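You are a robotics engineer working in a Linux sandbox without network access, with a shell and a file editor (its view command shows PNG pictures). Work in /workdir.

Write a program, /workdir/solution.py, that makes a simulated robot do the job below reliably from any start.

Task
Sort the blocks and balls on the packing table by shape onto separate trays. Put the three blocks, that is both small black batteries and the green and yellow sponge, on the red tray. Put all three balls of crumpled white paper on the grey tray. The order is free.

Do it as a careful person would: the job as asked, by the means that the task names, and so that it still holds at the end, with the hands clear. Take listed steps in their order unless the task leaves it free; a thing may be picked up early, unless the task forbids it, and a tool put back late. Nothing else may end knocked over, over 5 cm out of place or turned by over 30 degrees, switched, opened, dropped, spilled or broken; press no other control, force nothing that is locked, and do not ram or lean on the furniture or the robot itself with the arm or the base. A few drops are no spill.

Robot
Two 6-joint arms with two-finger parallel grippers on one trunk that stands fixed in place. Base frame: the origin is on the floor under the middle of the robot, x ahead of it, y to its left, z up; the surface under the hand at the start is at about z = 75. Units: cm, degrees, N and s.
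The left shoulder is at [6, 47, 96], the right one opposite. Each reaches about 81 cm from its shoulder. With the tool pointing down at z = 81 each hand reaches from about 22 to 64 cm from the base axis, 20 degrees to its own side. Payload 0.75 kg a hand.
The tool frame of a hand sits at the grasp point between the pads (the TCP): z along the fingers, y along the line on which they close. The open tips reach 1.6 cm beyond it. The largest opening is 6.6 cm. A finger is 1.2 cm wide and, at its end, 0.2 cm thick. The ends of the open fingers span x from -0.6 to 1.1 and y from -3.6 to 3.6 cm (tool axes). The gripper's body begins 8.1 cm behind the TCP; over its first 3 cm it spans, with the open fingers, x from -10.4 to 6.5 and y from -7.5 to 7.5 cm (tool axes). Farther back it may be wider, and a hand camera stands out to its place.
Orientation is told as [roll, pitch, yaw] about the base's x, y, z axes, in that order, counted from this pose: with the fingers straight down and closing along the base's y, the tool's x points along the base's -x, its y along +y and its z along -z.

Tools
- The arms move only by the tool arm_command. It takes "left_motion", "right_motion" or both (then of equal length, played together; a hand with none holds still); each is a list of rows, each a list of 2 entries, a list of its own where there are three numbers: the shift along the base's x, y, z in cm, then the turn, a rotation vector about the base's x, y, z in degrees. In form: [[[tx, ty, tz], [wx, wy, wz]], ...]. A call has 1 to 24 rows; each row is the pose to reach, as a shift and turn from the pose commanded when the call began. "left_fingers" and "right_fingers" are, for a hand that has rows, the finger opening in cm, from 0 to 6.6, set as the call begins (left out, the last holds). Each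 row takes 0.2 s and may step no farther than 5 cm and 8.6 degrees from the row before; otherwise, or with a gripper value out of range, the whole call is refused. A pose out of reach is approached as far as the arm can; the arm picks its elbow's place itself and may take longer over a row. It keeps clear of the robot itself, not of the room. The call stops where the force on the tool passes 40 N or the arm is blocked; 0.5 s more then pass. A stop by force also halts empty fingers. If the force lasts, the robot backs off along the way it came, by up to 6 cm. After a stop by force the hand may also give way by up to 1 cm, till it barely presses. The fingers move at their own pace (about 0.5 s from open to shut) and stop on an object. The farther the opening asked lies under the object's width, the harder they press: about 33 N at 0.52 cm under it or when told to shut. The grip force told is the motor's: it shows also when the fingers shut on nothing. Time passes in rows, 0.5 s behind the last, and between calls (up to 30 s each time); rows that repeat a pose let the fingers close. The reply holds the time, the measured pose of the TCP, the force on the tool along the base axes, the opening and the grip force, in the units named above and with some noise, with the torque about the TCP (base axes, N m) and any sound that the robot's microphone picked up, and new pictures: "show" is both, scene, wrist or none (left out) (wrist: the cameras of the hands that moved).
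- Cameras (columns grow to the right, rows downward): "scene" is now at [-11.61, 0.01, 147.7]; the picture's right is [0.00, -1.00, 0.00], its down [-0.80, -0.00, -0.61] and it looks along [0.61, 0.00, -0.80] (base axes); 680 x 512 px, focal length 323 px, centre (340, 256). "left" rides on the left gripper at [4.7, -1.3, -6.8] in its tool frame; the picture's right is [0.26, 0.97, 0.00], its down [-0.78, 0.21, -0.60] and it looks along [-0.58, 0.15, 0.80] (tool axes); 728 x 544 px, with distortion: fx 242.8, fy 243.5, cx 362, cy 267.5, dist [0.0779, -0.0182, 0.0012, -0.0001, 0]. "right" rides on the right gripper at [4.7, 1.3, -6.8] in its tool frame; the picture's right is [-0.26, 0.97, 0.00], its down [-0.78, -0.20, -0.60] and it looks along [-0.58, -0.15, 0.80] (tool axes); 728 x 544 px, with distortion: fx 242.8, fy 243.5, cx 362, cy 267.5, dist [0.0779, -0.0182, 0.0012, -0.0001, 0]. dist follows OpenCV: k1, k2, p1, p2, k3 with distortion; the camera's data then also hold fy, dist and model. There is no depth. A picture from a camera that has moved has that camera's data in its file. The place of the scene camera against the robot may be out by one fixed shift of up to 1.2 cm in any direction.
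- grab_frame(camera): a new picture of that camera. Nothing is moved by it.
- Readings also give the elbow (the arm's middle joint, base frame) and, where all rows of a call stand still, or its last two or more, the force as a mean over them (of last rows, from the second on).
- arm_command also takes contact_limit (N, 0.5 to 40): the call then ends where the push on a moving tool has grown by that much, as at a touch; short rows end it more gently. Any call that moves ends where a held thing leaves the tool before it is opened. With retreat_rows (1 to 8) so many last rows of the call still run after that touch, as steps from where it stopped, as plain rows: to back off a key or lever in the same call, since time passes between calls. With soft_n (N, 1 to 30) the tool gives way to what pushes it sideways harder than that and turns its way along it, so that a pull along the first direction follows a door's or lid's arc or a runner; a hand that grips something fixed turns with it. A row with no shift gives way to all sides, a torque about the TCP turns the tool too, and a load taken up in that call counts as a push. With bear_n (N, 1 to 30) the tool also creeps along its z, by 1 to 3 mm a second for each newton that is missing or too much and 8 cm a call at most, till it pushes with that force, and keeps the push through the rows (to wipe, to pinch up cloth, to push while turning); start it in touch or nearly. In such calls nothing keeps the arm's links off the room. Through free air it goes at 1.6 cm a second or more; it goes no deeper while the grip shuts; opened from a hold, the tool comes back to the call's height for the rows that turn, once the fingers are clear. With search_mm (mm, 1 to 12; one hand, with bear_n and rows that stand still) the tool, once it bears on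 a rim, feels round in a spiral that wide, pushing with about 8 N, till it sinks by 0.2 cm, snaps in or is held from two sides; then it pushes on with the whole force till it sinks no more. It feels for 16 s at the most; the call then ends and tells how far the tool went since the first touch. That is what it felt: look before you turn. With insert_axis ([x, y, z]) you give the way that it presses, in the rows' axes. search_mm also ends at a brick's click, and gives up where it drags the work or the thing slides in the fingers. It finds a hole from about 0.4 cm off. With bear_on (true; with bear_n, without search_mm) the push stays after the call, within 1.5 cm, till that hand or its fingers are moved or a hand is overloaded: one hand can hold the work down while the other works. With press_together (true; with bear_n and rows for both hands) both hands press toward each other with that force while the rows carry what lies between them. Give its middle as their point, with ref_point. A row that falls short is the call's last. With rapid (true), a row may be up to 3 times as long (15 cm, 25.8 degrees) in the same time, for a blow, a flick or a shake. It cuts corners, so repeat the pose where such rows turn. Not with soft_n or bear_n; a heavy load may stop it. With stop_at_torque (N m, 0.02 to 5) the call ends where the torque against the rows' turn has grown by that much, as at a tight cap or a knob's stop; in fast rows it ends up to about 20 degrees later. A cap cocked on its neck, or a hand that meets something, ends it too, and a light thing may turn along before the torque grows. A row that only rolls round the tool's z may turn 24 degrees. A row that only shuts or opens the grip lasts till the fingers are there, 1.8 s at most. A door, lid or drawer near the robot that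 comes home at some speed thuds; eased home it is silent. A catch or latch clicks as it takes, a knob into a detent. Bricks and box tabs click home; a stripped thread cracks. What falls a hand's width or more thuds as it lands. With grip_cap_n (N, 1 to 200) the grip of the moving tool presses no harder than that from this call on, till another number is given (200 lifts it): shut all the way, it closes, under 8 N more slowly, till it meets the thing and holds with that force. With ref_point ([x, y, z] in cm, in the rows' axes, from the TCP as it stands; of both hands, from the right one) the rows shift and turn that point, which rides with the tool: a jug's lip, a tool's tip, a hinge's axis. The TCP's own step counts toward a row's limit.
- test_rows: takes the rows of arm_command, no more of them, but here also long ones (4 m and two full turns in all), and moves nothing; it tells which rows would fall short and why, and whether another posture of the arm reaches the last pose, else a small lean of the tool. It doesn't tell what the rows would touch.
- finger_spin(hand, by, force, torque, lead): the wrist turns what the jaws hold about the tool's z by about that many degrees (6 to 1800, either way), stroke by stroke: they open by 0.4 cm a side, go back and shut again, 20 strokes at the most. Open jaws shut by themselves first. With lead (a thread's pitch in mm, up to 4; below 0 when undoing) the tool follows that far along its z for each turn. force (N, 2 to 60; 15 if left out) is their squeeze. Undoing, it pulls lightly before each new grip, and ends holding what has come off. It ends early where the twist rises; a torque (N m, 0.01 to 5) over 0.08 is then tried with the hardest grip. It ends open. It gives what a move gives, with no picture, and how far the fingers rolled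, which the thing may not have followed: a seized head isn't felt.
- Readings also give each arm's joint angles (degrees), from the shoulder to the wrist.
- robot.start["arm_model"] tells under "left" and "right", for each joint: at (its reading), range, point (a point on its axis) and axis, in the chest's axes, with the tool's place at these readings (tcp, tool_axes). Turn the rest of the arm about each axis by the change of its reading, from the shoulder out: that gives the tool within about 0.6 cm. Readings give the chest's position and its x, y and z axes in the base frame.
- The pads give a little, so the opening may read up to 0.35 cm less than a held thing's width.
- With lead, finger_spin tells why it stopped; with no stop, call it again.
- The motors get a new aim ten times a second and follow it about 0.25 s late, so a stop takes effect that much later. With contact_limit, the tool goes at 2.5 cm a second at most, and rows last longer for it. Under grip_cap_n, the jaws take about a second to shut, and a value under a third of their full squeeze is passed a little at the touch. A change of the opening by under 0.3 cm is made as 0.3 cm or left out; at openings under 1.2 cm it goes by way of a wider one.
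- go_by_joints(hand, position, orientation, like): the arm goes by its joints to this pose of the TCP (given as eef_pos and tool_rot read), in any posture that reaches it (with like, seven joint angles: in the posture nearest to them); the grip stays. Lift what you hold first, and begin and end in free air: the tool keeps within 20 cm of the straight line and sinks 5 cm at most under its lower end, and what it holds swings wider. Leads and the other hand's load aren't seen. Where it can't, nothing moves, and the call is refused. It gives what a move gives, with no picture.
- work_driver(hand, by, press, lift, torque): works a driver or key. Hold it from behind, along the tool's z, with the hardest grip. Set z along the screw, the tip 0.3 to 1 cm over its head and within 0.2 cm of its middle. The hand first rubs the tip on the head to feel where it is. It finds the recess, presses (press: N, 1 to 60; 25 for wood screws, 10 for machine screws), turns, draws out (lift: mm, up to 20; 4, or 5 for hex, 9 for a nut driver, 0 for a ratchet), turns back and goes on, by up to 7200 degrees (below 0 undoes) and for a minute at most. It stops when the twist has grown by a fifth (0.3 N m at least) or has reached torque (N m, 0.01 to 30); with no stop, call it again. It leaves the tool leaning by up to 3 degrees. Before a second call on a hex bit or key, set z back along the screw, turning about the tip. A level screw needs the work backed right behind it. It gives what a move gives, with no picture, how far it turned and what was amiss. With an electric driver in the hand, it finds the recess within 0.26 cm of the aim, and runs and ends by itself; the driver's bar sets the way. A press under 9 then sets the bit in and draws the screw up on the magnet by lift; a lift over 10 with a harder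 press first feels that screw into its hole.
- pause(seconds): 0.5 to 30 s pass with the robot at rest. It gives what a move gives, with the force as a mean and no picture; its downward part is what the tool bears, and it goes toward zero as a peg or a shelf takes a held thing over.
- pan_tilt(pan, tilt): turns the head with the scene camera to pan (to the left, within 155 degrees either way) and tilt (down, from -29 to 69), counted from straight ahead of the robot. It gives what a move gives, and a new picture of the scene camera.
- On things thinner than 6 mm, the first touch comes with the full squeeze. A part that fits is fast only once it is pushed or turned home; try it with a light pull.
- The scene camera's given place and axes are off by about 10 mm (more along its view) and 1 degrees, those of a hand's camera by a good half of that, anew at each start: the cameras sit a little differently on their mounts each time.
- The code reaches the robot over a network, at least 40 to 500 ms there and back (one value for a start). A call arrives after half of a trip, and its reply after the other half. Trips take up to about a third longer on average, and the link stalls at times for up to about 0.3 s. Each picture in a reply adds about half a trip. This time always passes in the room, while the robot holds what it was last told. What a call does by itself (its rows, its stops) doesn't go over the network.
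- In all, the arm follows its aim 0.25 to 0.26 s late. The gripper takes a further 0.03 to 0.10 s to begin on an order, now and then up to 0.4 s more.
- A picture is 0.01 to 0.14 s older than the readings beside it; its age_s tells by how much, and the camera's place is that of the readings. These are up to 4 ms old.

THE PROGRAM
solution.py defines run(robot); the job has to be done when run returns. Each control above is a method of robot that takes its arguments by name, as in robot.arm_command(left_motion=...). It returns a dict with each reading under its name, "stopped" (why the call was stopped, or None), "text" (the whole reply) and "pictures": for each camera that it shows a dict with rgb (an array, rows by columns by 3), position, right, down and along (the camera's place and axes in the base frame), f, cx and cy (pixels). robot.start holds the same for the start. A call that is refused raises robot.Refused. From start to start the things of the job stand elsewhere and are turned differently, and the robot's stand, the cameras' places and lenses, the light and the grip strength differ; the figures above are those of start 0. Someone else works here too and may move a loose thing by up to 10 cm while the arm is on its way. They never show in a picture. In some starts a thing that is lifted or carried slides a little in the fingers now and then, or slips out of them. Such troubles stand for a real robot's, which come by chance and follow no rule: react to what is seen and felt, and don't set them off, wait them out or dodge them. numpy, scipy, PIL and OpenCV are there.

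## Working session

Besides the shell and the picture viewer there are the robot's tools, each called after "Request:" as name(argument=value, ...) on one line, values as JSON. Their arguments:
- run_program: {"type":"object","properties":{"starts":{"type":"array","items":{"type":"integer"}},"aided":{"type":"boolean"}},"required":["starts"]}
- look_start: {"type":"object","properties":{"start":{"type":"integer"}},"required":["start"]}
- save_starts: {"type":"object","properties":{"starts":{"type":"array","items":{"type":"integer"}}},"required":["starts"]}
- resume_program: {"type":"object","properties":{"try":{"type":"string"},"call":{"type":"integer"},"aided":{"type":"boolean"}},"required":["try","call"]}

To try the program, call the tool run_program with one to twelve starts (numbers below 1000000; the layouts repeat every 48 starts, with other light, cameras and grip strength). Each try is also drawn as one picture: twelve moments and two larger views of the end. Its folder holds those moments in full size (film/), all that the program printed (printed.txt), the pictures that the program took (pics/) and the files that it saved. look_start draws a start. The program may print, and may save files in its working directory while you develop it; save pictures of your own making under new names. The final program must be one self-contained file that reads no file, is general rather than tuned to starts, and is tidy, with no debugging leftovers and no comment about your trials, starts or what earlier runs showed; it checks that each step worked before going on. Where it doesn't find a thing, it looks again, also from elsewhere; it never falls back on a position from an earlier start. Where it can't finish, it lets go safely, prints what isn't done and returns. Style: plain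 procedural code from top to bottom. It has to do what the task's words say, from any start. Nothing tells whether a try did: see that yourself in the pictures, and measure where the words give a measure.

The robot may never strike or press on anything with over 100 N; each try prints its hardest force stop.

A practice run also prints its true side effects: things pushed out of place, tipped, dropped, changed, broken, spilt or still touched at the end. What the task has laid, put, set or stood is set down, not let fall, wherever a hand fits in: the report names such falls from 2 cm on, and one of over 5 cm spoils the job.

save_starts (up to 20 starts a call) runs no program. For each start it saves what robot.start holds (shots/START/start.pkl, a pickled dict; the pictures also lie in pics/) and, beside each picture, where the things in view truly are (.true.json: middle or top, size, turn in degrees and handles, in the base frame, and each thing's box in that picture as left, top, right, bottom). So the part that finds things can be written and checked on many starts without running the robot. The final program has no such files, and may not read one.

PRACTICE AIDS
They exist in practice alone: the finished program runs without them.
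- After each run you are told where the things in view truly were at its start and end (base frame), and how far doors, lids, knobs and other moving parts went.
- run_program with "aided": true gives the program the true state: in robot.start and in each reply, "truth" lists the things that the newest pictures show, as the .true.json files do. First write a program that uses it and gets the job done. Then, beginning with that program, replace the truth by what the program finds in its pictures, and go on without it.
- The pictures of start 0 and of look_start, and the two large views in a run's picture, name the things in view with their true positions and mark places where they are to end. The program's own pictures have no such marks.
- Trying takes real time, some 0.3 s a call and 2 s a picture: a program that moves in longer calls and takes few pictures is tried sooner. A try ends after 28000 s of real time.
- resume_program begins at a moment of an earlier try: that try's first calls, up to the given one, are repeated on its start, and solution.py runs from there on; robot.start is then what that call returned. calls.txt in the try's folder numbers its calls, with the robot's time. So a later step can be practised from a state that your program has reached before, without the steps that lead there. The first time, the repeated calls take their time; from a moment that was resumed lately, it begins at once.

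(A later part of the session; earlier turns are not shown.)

```bash
cd /workdir; ls runs runs/007_start2; wc parts/*; cat parts/0_head.py parts/d_move.py
```

```text
runs:
004_start0
005_start1
005_start10
005_start2
005_start7
006_start3
007_start2

runs/007_start2:
calls.txt
film
film.png
log.pkl
pics
printed.txt
solution.py
trace.txt
   50   322  2054 parts/0_head.py
   83   526  4027 parts/a_camera.py
  209  1319  9848 parts/b_see.py
  226  1486 11620 parts/c_plan.py
  308  1745 13880 parts/d_move.py
  876  5398 41429 total
"""Sort the blocks onto the red tray and the paper balls onto the grey tray.

Each round looks at the table with the scene camera, plans one transfer, homes in on
the thing with the hand's camera, and sets it down by feel. Units: cm, degrees, N.
"""
import itertools

import cv2
import numpy as np
from scipy import ndimage
from scipy.optimize import least_squares
from scipy.spatial.transform import Rotation

# The work. A thing's "level" is the height of the outline that a camera above it sees.
TABLE = 75.0
TRAYS = {"red": {"size": (34.0, 22.0), "rim": 80.0},
         "grey": {"size": (24.0, 20.0), "rim": 78.0}}
TRAY_FLOOR = 0.35
KINDS = {"sponge": {"size": (9.0, 6.0), "top": 78.2, "level": 78.2, "tray": "red", "grip": 12},
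         "battery": {"size": (7.0, 4.0), "top": 78.0, "level": 78.0, "tray": "red", "grip": 20},
         "long ball": {"size": (9.0, 5.0), "top": 79.0, "level": 77.2, "tray": "grey", "grip": 12},
         "ball": {"size": (5.5, 5.5), "top": 79.5, "level": 77.4, "tray": "grey", "grip": 12}}
PER_TRAY = 3

# The robot. Points of the hand are in tool axes, those of a finger from its inner face.
HANDS = {"left": 1, "right": -1}
SHOULDER = np.array([6.0, 47.0, 96.0])
ARM_LENGTH, REACH, WRIST = 60.6, 59.4, 20.0
DECK_EDGE, DECK_TOP = 18.0, 83.5
OPEN = 6.6
DOWN = np.diag([-1.0, 1.0, -1.0])
FINGER_EDGES = (((1.3, 1.29, -0.9), (0.8, 0.19, 1.6), 14),
                ((0.8, 0.0, 1.6), (-0.19, 0.0, 1.6), 5),
                ((-0.19, 0.0, 1.6), (-1.28, 0.3, -1.4), 14))
FINGER = np.array([(0.3, 0.2, 1.6), (-1.0, 1.0, -0.5), (1.3, 1.1, -0.5), (-1.7, 1.6, -2.5),
                   (2.0, 1.8, -2.5), (-2.4, 2.0, -4.5), (3.2, 2.2, -4.5)])
BODY = np.array([(x, y, -6.8) for x in (-2.5, 2.5) for y in (-7.5, 7.5)]
                + [(x, y, z) for x, z in ((5.0, -6.7), (6.5, -7.7), (-10.4, -8.1), (-7.0, -8.1))
                   for y in (-2.0, 2.0)] + [(4.0, 0.0, -9.5)])

# The moves.
GRIP_HEIGHT = 77.5
CARRY_HEIGHT = 86.0
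LOOK_BACK = 11.0
LEANS = np.arange(-10.0, 36.1, 2.0)
RELAY_COST = 3.0
TOO_COSTLY = 60.0
ROUNDS = 24



# ---------------------------------------------------------------- moving
# "job" holds the robot, its last readings and what has been learnt about this start.

def pose_of(reply, hand):
    turn = Rotation.from_euler("xyz", reply[hand + "_tool_rot"], degrees=True).as_matrix()
    return np.array(reply[hand + "_eef_pos"], float), turn @ DOWN


def position(job, hand):
    return pose_of(job["reply"], hand)[0]


def command(job, hand, rows, fingers=None, **options):
    """Plays rows and returns why they were stopped, if they were."""
    if fingers is not None:
        options[hand + "_fingers"] = float(fingers)
    job["reply"] = job["robot"].arm_command(**{hand + "_motion": rows}, **options)
    return job["reply"]["stopped"]


def move(job, hand, goal, yaw, lean, step=4.0, **options):
    """Goes straight to a pose, turning the way round that the wrist allows. The rows count from
    the commanded pose, so a move by the measured error also takes up the joints' lag."""
    start, axes = pose_of(job["reply"], hand)
    old_yaw = np.degrees(np.arctan2(-axes[0, 1], axes[1, 1]))
    old_lean = np.degrees(np.arctan2(axes[:2, 2] @ heading(old_yaw)[0], -axes[2, 2]))
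    old_yaw, yaw = (bearing(hand, at) + wrap(angle - bearing(hand, at)) for at, angle in ((start, old_yaw), (goal, yaw)))
    rest = Rotation.from_matrix(axes @ tool_axes(old_yaw, old_lean).T).as_rotvec()
    turn = np.hypot(yaw - old_yaw, lean - old_lean) + np.degrees(np.linalg.norm(rest))
    count = int(np.ceil(max(np.linalg.norm(goal - start) / step, turn / min(8.0, 4 * step), 1)))
    share = np.linspace(0, 1, count + 1)
    places = start + share[:, None] * (goal - start)
    turns = Rotation.from_rotvec((1 - share[:, None]) * rest) * Rotation.from_matrix(
        tool_axes(old_yaw + share * (yaw - old_yaw), old_lean + share * (lean - old_lean)))
    for first in range(0, count, 20):
        rows = [[(places[i] - places[first]).tolist(), (turns[i] * turns[first].inv()).as_rotvec(degrees=True).tolist()]
                for i in range(first + 1, min(first + 20, count) + 1)]
        stopped = command(job, hand, rows, **options)
        if stopped:
            return stopped
    return None


def settle(job, hand, goal, yaw, lean, across=0.3, tries=4, step=1.0):
    """Nudges the hand until it reads close to the pose, above all across the fingers."""
    for _ in range(tries):
        error = goal - position(job, hand)
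        if abs(error[:2] @ heading(yaw)[1]) < across and np.linalg.norm(error) < 0.5:
            break
        stopped = move(job, hand, goal, yaw, lean, step)
        if stopped:
            return stopped
    return None


def set_fingers(job, hand, opening, rows=3, **options):
    command(job, hand, [[[0, 0, 0], [0, 0, 0]]] * rows, opening, **options)


def rise(job, hand, height, step=2.0):
    """Goes straight up to a height, if below it."""
    climb = height - position(job, hand)[2]
    if climb <= 0:
        return None
    count = int(np.ceil(climb / step))
    return command(job, hand, [[[0, 0, climb * (i + 1) / count], [0, 0, 0]] for i in range(count)])


def park(job, hand):
    """Takes an empty hand up and aside, out of the scene camera's view of the work."""
    goal = np.array([33.0, 52.0 * HANDS[hand], 103.0])
    if np.linalg.norm(goal - position(job, hand)) > 4:
        rise(job, hand, CARRY_HEIGHT + 3)
        if position(job, hand)[0] > 42:
            here = position(job, hand)
            move(job, hand, np.array([38.0, here[1] + 8 * HANDS[hand], 95.0]), bearing(hand, here), 5.0)
        move(job, hand, goal, 0.0, 0.0, fingers=OPEN)


def holds(job, hand):
    return job["reply"][hand + "_width"] > 2.0


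# ---------------------------------------------------------------- looking

def scene_view(job):
    picture = job["robot"].grab_frame(camera="scene")["pictures"]["scene"]
    cam = camera_of(picture)
    cam["at"][:2] += job["scene_shift"]
    return add_colours(cam, 0.7)


def log_brightness(picture):
    return np.log(cv2.GaussianBlur(picture["rgb"].astype(np.float32).mean(2), (0, 0), 1.0) + 8)


def hand_view(job, hand):
    """A picture by the camera of an open hand, with the fingers masked. The first pictures are
    averaged, which leaves the fingers sharp and tells how the camera sits."""
    picture = job["robot"].grab_frame(camera=hand)["pictures"][hand]
    tcp, axes = pose_of(job["reply"], hand)
    frames = job["frames"][hand]
    if len(frames) < 4:
        frames.append(log_brightness(picture))
        job["mount"][hand] = fit_mount(picture, tcp, axes, np.mean(frames, 0))[0]
    cam = camera_of(picture, job["mount"][hand])
    height, width = picture["rgb"].shape[:2]
    fingers = np.zeros((height, width), np.uint8)
    for outline in np.split(finger_outline(cam, tcp, axes)[0], 2):
        side = 0 if outline[0, 0] < outline[-1, 0] + 0 * width and outline[:, 0].mean() < tcp_column(cam, tcp) else width
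        foot = outline[-1] + 4 * (outline[-1] - outline[-8])
        polygon = np.vstack([outline, foot, (side, height + 200), (side, outline[0, 1] - 25)])
        cv2.fillPoly(fingers, [polygon.round().astype(np.int32)], 1)
    return add_colours(cam, 1.5, ~morph(fingers, cv2.MORPH_DILATE, disc(3)))


def tcp_column(cam, tcp):
    return project(cam, tcp)[0]


def survey(job):
    """Looks at the table with the scene camera. Returns the trays, the obstacles and the things."""
    cam = scene_view(job)
    trays = {name: find_tray(cam, name) for name in TRAYS}
    if not all(trays.values()):
        return None, [], []
    fixed = fixed_boxes(trays) + [box for tray in trays.values() for box in find_overhangs(cam, tray)]
    return trays, fixed, [thing for thing in find_things(cam, grid(12, 90, -66, 66, 0.25), trays) if in_work_area(thing, trays)]


def tray_under(thing, trays):
    """The name of the tray that a thing lies in, or None."""
    for name, tray in trays.items():
        if box_distance(thing["at"], tray["at"], tray["yaw"], tray["size"]) < -1.5:
            return name
    return None


def in_work_area(thing, trays):
    front = max(tray["at"][0] - tray["size"][0] / 2 for tray in trays.values())
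    x, y = thing["at"]
    return (DECK_EDGE < x < front + 2 and abs(y) < 57) or tray_under(thing, trays) is not None


def align_scene(job, tray):
    """The scene camera is centimetres off. Each hand looks at its near corner of the red tray from
    close by, which tells the shift between what that camera shows and where this hand goes."""
    shifts = {}
    for hand, side in HANDS.items():
        along, across = heading(tray["yaw"])
        corner = tray["at"] - along * tray["size"][0] / 2 + side * across * tray["size"][1] / 2
        yaw = bearing(hand, corner)
        poses = ((at_height(corner - short * heading(yaw)[0], CARRY_HEIGHT), lean)
                 for short in range(0, 30, 2) for lean in (0.0, 5.0, 10.0))
        goal, lean = next(pose for pose in poses if reachable(hand, pose[0], yaw, pose[1]))
        move(job, hand, goal + [0, 0, 7], yaw, lean)
        hand_view(job, hand)
        move(job, hand, goal, yaw, lean, 2.0)
        cam = hand_view(job, hand)
        seen, agreed = fit_tray(cam, "red", tray["at"], tray["yaw"], corner, 0.5)
        if agreed > 8:
            along, across = heading(seen["yaw"])
            shift = seen["at"] - along * tray["size"][0] / 2 + side * across * tray["size"][1] / 2 - corner
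            if np.linalg.norm(shift) < 7:
                shifts[hand] = shift
        park(job, hand)
    if shifts:
        mean = np.mean(list(shifts.values()), 0)
        job["scene_shift"] = job["scene_shift"] + mean
        job["bias"] = {hand: shifts.get(hand, mean) - mean for hand in HANDS}
    return bool(shifts)


def sight(job, hand, thing, trays, within):
    """The thing as the hand's camera shows it now, or None if no such thing is near its place."""
    x, y = thing["at"]
    seen = find_things(hand_view(job, hand), grid(x - 18, x + 18, y - 18, y + 18, 0.08), trays)

    def remoteness(other):
        return np.linalg.norm(other["at"] - thing["at"]) + 2.5 * (other["kind"] != thing["kind"])

    seen = [other for other in seen if remoteness(other) < within and in_work_area(other, trays)]
    return min(seen, key=remoteness, default=None)


# ---------------------------------------------------------------- handling

def home_in(job, way, trays):
    """Brings the open fingers right over the thing by the hand's camera. Returns the grip's pose,
    or None with the thing updated if it is not as planned, and marked as gone if it is not there."""
    hand, thing = way["hand"], way["thing"]
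    yaw, lean = way["grip"]
    near = (KINDS[thing["kind"]]["top"] + 2.9 - GRIP_HEIGHT) / np.cos(np.radians(lean))
    sightings = []
    for back, within in ((LOOK_BACK, 7.0), (near, 2.4)):
        grip = at_height(thing["at"], GRIP_HEIGHT)
        goal = grip - back * tool_axes(yaw, lean)[:, 2]
        if back == LOOK_BACK:
            rise(job, hand, CARRY_HEIGHT + 3)
            move(job, hand, goal + [0, 0, 3], yaw, lean, fingers=OPEN)
        if move(job, hand, goal, yaw, lean, 1.5) or settle(job, hand, goal, yaw, lean, 0.3, 2):
            return None
        seen = sight(job, hand, thing, trays, within if back == LOOK_BACK else 5.0)
        if seen is None:
            thing["gone"] = True
            return None
        turn = 0.0 if seen["kind"] == "ball" else wrap(seen["yaw"] - yaw, 180)
        changed = np.linalg.norm(seen["at"] - thing["at"]) > 2.5 or abs(turn) > 20 or seen["kind"] != thing["kind"]
        thing.update(seen)
        if changed:
            return None
        yaw += turn
        sightings.append(seen["at"])
    # The hand's true tilt differs from its reading, so the place drifts as the hand comes nearer.
    across = heading(yaw)[1]
    drift = np.clip((sightings[1] - sightings[0]) @ across, -0.6, 0.6) * 2.5 / (LOOK_BACK - near)
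    return at_height(thing["at"] + drift * across, GRIP_HEIGHT), yaw, lean, near


def take(job, way, grip, yaw, lean, near):
    """Lowers the fingers round the thing, grips and lifts it. Returns the height it was gripped at, or None."""
    hand, kind = way["hand"], way["thing"]["kind"]
    axis = tool_axes(yaw, lean)[:, 2]
    tight = 0.12 if kind == "sponge" else 0.25
    stopped = None
    for back in np.linspace(near - 0.4, 0, 5):
        goal = grip - back * axis
        stopped = move(job, hand, goal, yaw, lean, 0.5)
        if back > near - 0.5:
            stopped = stopped or settle(job, hand, goal, yaw, lean, tight, 5, 0.5)
        if stopped or position(job, hand)[2] > goal[2] + 1.2:
            break
    height = position(job, hand)[2]
    if not stopped and height < GRIP_HEIGHT + 0.8:
        set_fingers(job, hand, 0.0, 6, grip_cap_n=KINDS[kind]["grip"])
        height = position(job, hand)[2]
        if holds(job, hand) and not rise(job, hand, CARRY_HEIGHT + 0.8, 1.5) and holds(job, hand):
            return height
        set_fingers(job, hand, OPEN)
    return None


def set_down(job, way, gripped_at, trays):
    """Carries the held thing to its place and lowers it until it touches. Returns whether it got there."""
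    hand, kind = way["hand"], way["thing"]["kind"]
    xy, yaw, lean = way["put"]
    xy = xy + job["bias"][hand]
    rest = gripped_at + way["floor"]
    if kind != "ball":
        rest += KINDS[kind]["size"][0] / 2 * np.sin(np.radians(abs(lean - way["grip"][1])))
    if way["floor"]:
        front = min(tray["at"][0] - tray["size"][0] / 2 for tray in trays.values()) - 4
        move(job, hand, np.array([min(front, xy[0]), xy[1], CARRY_HEIGHT]), yaw, lean, 3.0)
    for attempt in range(3):
        hover = at_height(xy, CARRY_HEIGHT - 0.7)
        if holds(job, hand):
            move(job, hand, hover, yaw, lean, 2.0)
        if holds(job, hand):
            settle(job, hand, hover, yaw, lean, 0.3, 2)
        for z, limit in ((rest + 5.5, 9), (rest + 3, 9), (rest + 1.0, 9), (rest - 1.2, 3)):
            if not holds(job, hand):
                return False
            if move(job, hand, at_height(xy, z), yaw, lean, 0.8, contact_limit=limit) and position(job, hand)[2] > z + 0.8:
                break
        if not holds(job, hand):
            return False
        if position(job, hand)[2] < rest + 1.8:
            break
    set_fingers(job, hand, max(release_opening(kind), min(OPEN, job["reply"][hand + "_width"] + 1.2)))
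    rise(job, hand, CARRY_HEIGHT, 1.0)
    return True


def transfer_one(job, todo, done, trays, fixed):
    """Plans and carries out one transfer. Returns False if no thing can be reached."""
    for _ in range(4):
        way = plan(todo, done, trays, fixed)
        if way is None:
            return False
        hand = way["hand"]
        park(job, "left" if hand == "right" else "right")
        grip = home_in(job, way, trays)
        if grip or way["thing"].get("gone"):
            break
    if grip:
        way["grip"] = grip[1:3]
        gripped_at = take(job, way, *grip)
        if gripped_at is not None and set_down(job, way, gripped_at, trays) and way["floor"]:
            job["placed"].append({"kind": way["thing"]["kind"], "at": way["put"][0], "yaw": way["put"][1]})
    park(job, hand)
    return True


def run(robot):
    job = {"robot": robot, "reply": robot.start, "scene_shift": np.zeros(2), "mount": {}, "placed": [],
           "bias": {hand: np.zeros(2) for hand in HANDS},
           "frames": {hand: [log_brightness(robot.start["pictures"][hand])] for hand in HANDS}}
    for hand in HANDS:
        park(job, hand)
    robot.pan_tilt(pan=0, tilt=54)
    trays, fixed, things = survey(job)
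    align_scene(job, trays["red"])
    for _ in range(10):
        trays, fixed, things = survey(job)
        todo = [thing for thing in things if tray_under(thing, trays) is None]
        if not todo or not transfer_one(job, todo, job["placed"], trays, fixed):
            break
```

```bash
cd /workdir; cat dev/wrap.py; cat dev/build.sh; wc runs/007_start2/trace.txt; cat runs/007_start2/printed.txt
```

```text
# ---- development logging
import pickle as _pickle, traceback as _tb
_run=run; _LOG=[]; _TXT=[]
def _say(*a): _TXT.append(' '.join(str(x) for x in a))
def _r(v,n=1): return np.round(np.array(v,float),n).tolist()
class _Robot:
    def __init__(s,r): s._r=r; s.start=r.start; s.Refused=r.Refused; s.n=0; s.last=r.start; s._keep('start',{},r.start)
    def _keep(s,name,k,rep):
        d={a:b for a,b in rep.items() if a not in('pictures',)}
        d['pictures']={c:{**{a:b for a,b in p.items() if a!='rgb'},'png':cv2.imencode('.png',p['rgb'])[1]} for c,p in rep.get('pictures',{}).items()}
        _LOG.append((name,k,d))
    def __getattr__(s,name):
        def f(**k):
            rep=getattr(s._r,name)(**k); s.n+=1; s._keep(name,k,rep)
            if name=='arm_command':
                h='left' if 'left_motion' in k else 'right'; m=k[h+'_motion']
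                _say(f'  #{len(_LOG)-1}',h[0],len(m),_r(m[-1][0]),{a:b for a,b in k.items() if 'motion' not in a} or '','->',_r(rep[h+'_eef_pos'],2),'F',_r(rep[h+'_wrist_force'],0),'w',rep[h+'_width'],rep[h+'_grasp_force'],rep['stopped'] or '',[l for l in rep['text'].split('\n') if 'sound' in l.lower() or 'heard' in l.lower()] or '')
            else: _say(f'  #{len(_LOG)-1}',name,k)
            return rep
        return f
def _th(t): return t and f"{t['kind']}{_r(t['at'],2)}y{t['yaw']:.0f} {t.get('length',0):.1f}x{t.get('width',0):.1f} b{t.get('boxy',0):.1f} h{t.get('hidden',0):.2f}"
def _hook(name,fmt):
    g=globals()[name]
    def f(*a,**k):
        o=g(*a,**k); _say(name.upper(),fmt(o,a)); return o
    globals()[name]=f
_hook('plan',lambda w,a:w and f"{_th(w['thing'])} {w['hand']} via={w['via']} cost {w['cost']:.1f} grip {_r(w['grip'])} put {_r(w['put'][0])} {_r(w['put'][1:])}")
_hook('sight',lambda t,a:_th(t))
_hook('survey',lambda o,a:(o[0] and {n:_r([*t['at'],t['yaw']]) for n,t in o[0].items()},len(o[1]),[_th(t) for t in o[2]]))
_hook('fit_mount',lambda o,a:(_r(o[0],2),round(o[1],2)))
_hook('align_scene',lambda o,a:(o,_r(a[0]['scene_shift'],2),_r(a[0]['bias']['left'],2)))
_hook('home_in',lambda o,a:o and (_r(o[0],2),_r(o[1:])))
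_hook('take',lambda o,a:o); _hook('set_down',lambda o,a:o)
def run(robot):
    try: _run(_Robot(robot))
    except Exception: _say(_tb.format_exc()); print(_tb.format_exc()[-600:])
    _pickle.dump(_LOG,open('log.pkl','wb')); open('trace.txt','w').write('\n'.join(_TXT)+'\n')
cd /workdir; cat parts/0_head.py parts/a_camera.py parts/b_see.py parts/c_plan.py parts/d_move.py > dev/sol.py
cp dev/sol.py solution.py; [ "$1" = final ] || cat dev/wrap.py >> solution.py; python3 -m py_compile solution.py
  251  4425 25017 runs/007_start2/trace.txt
```

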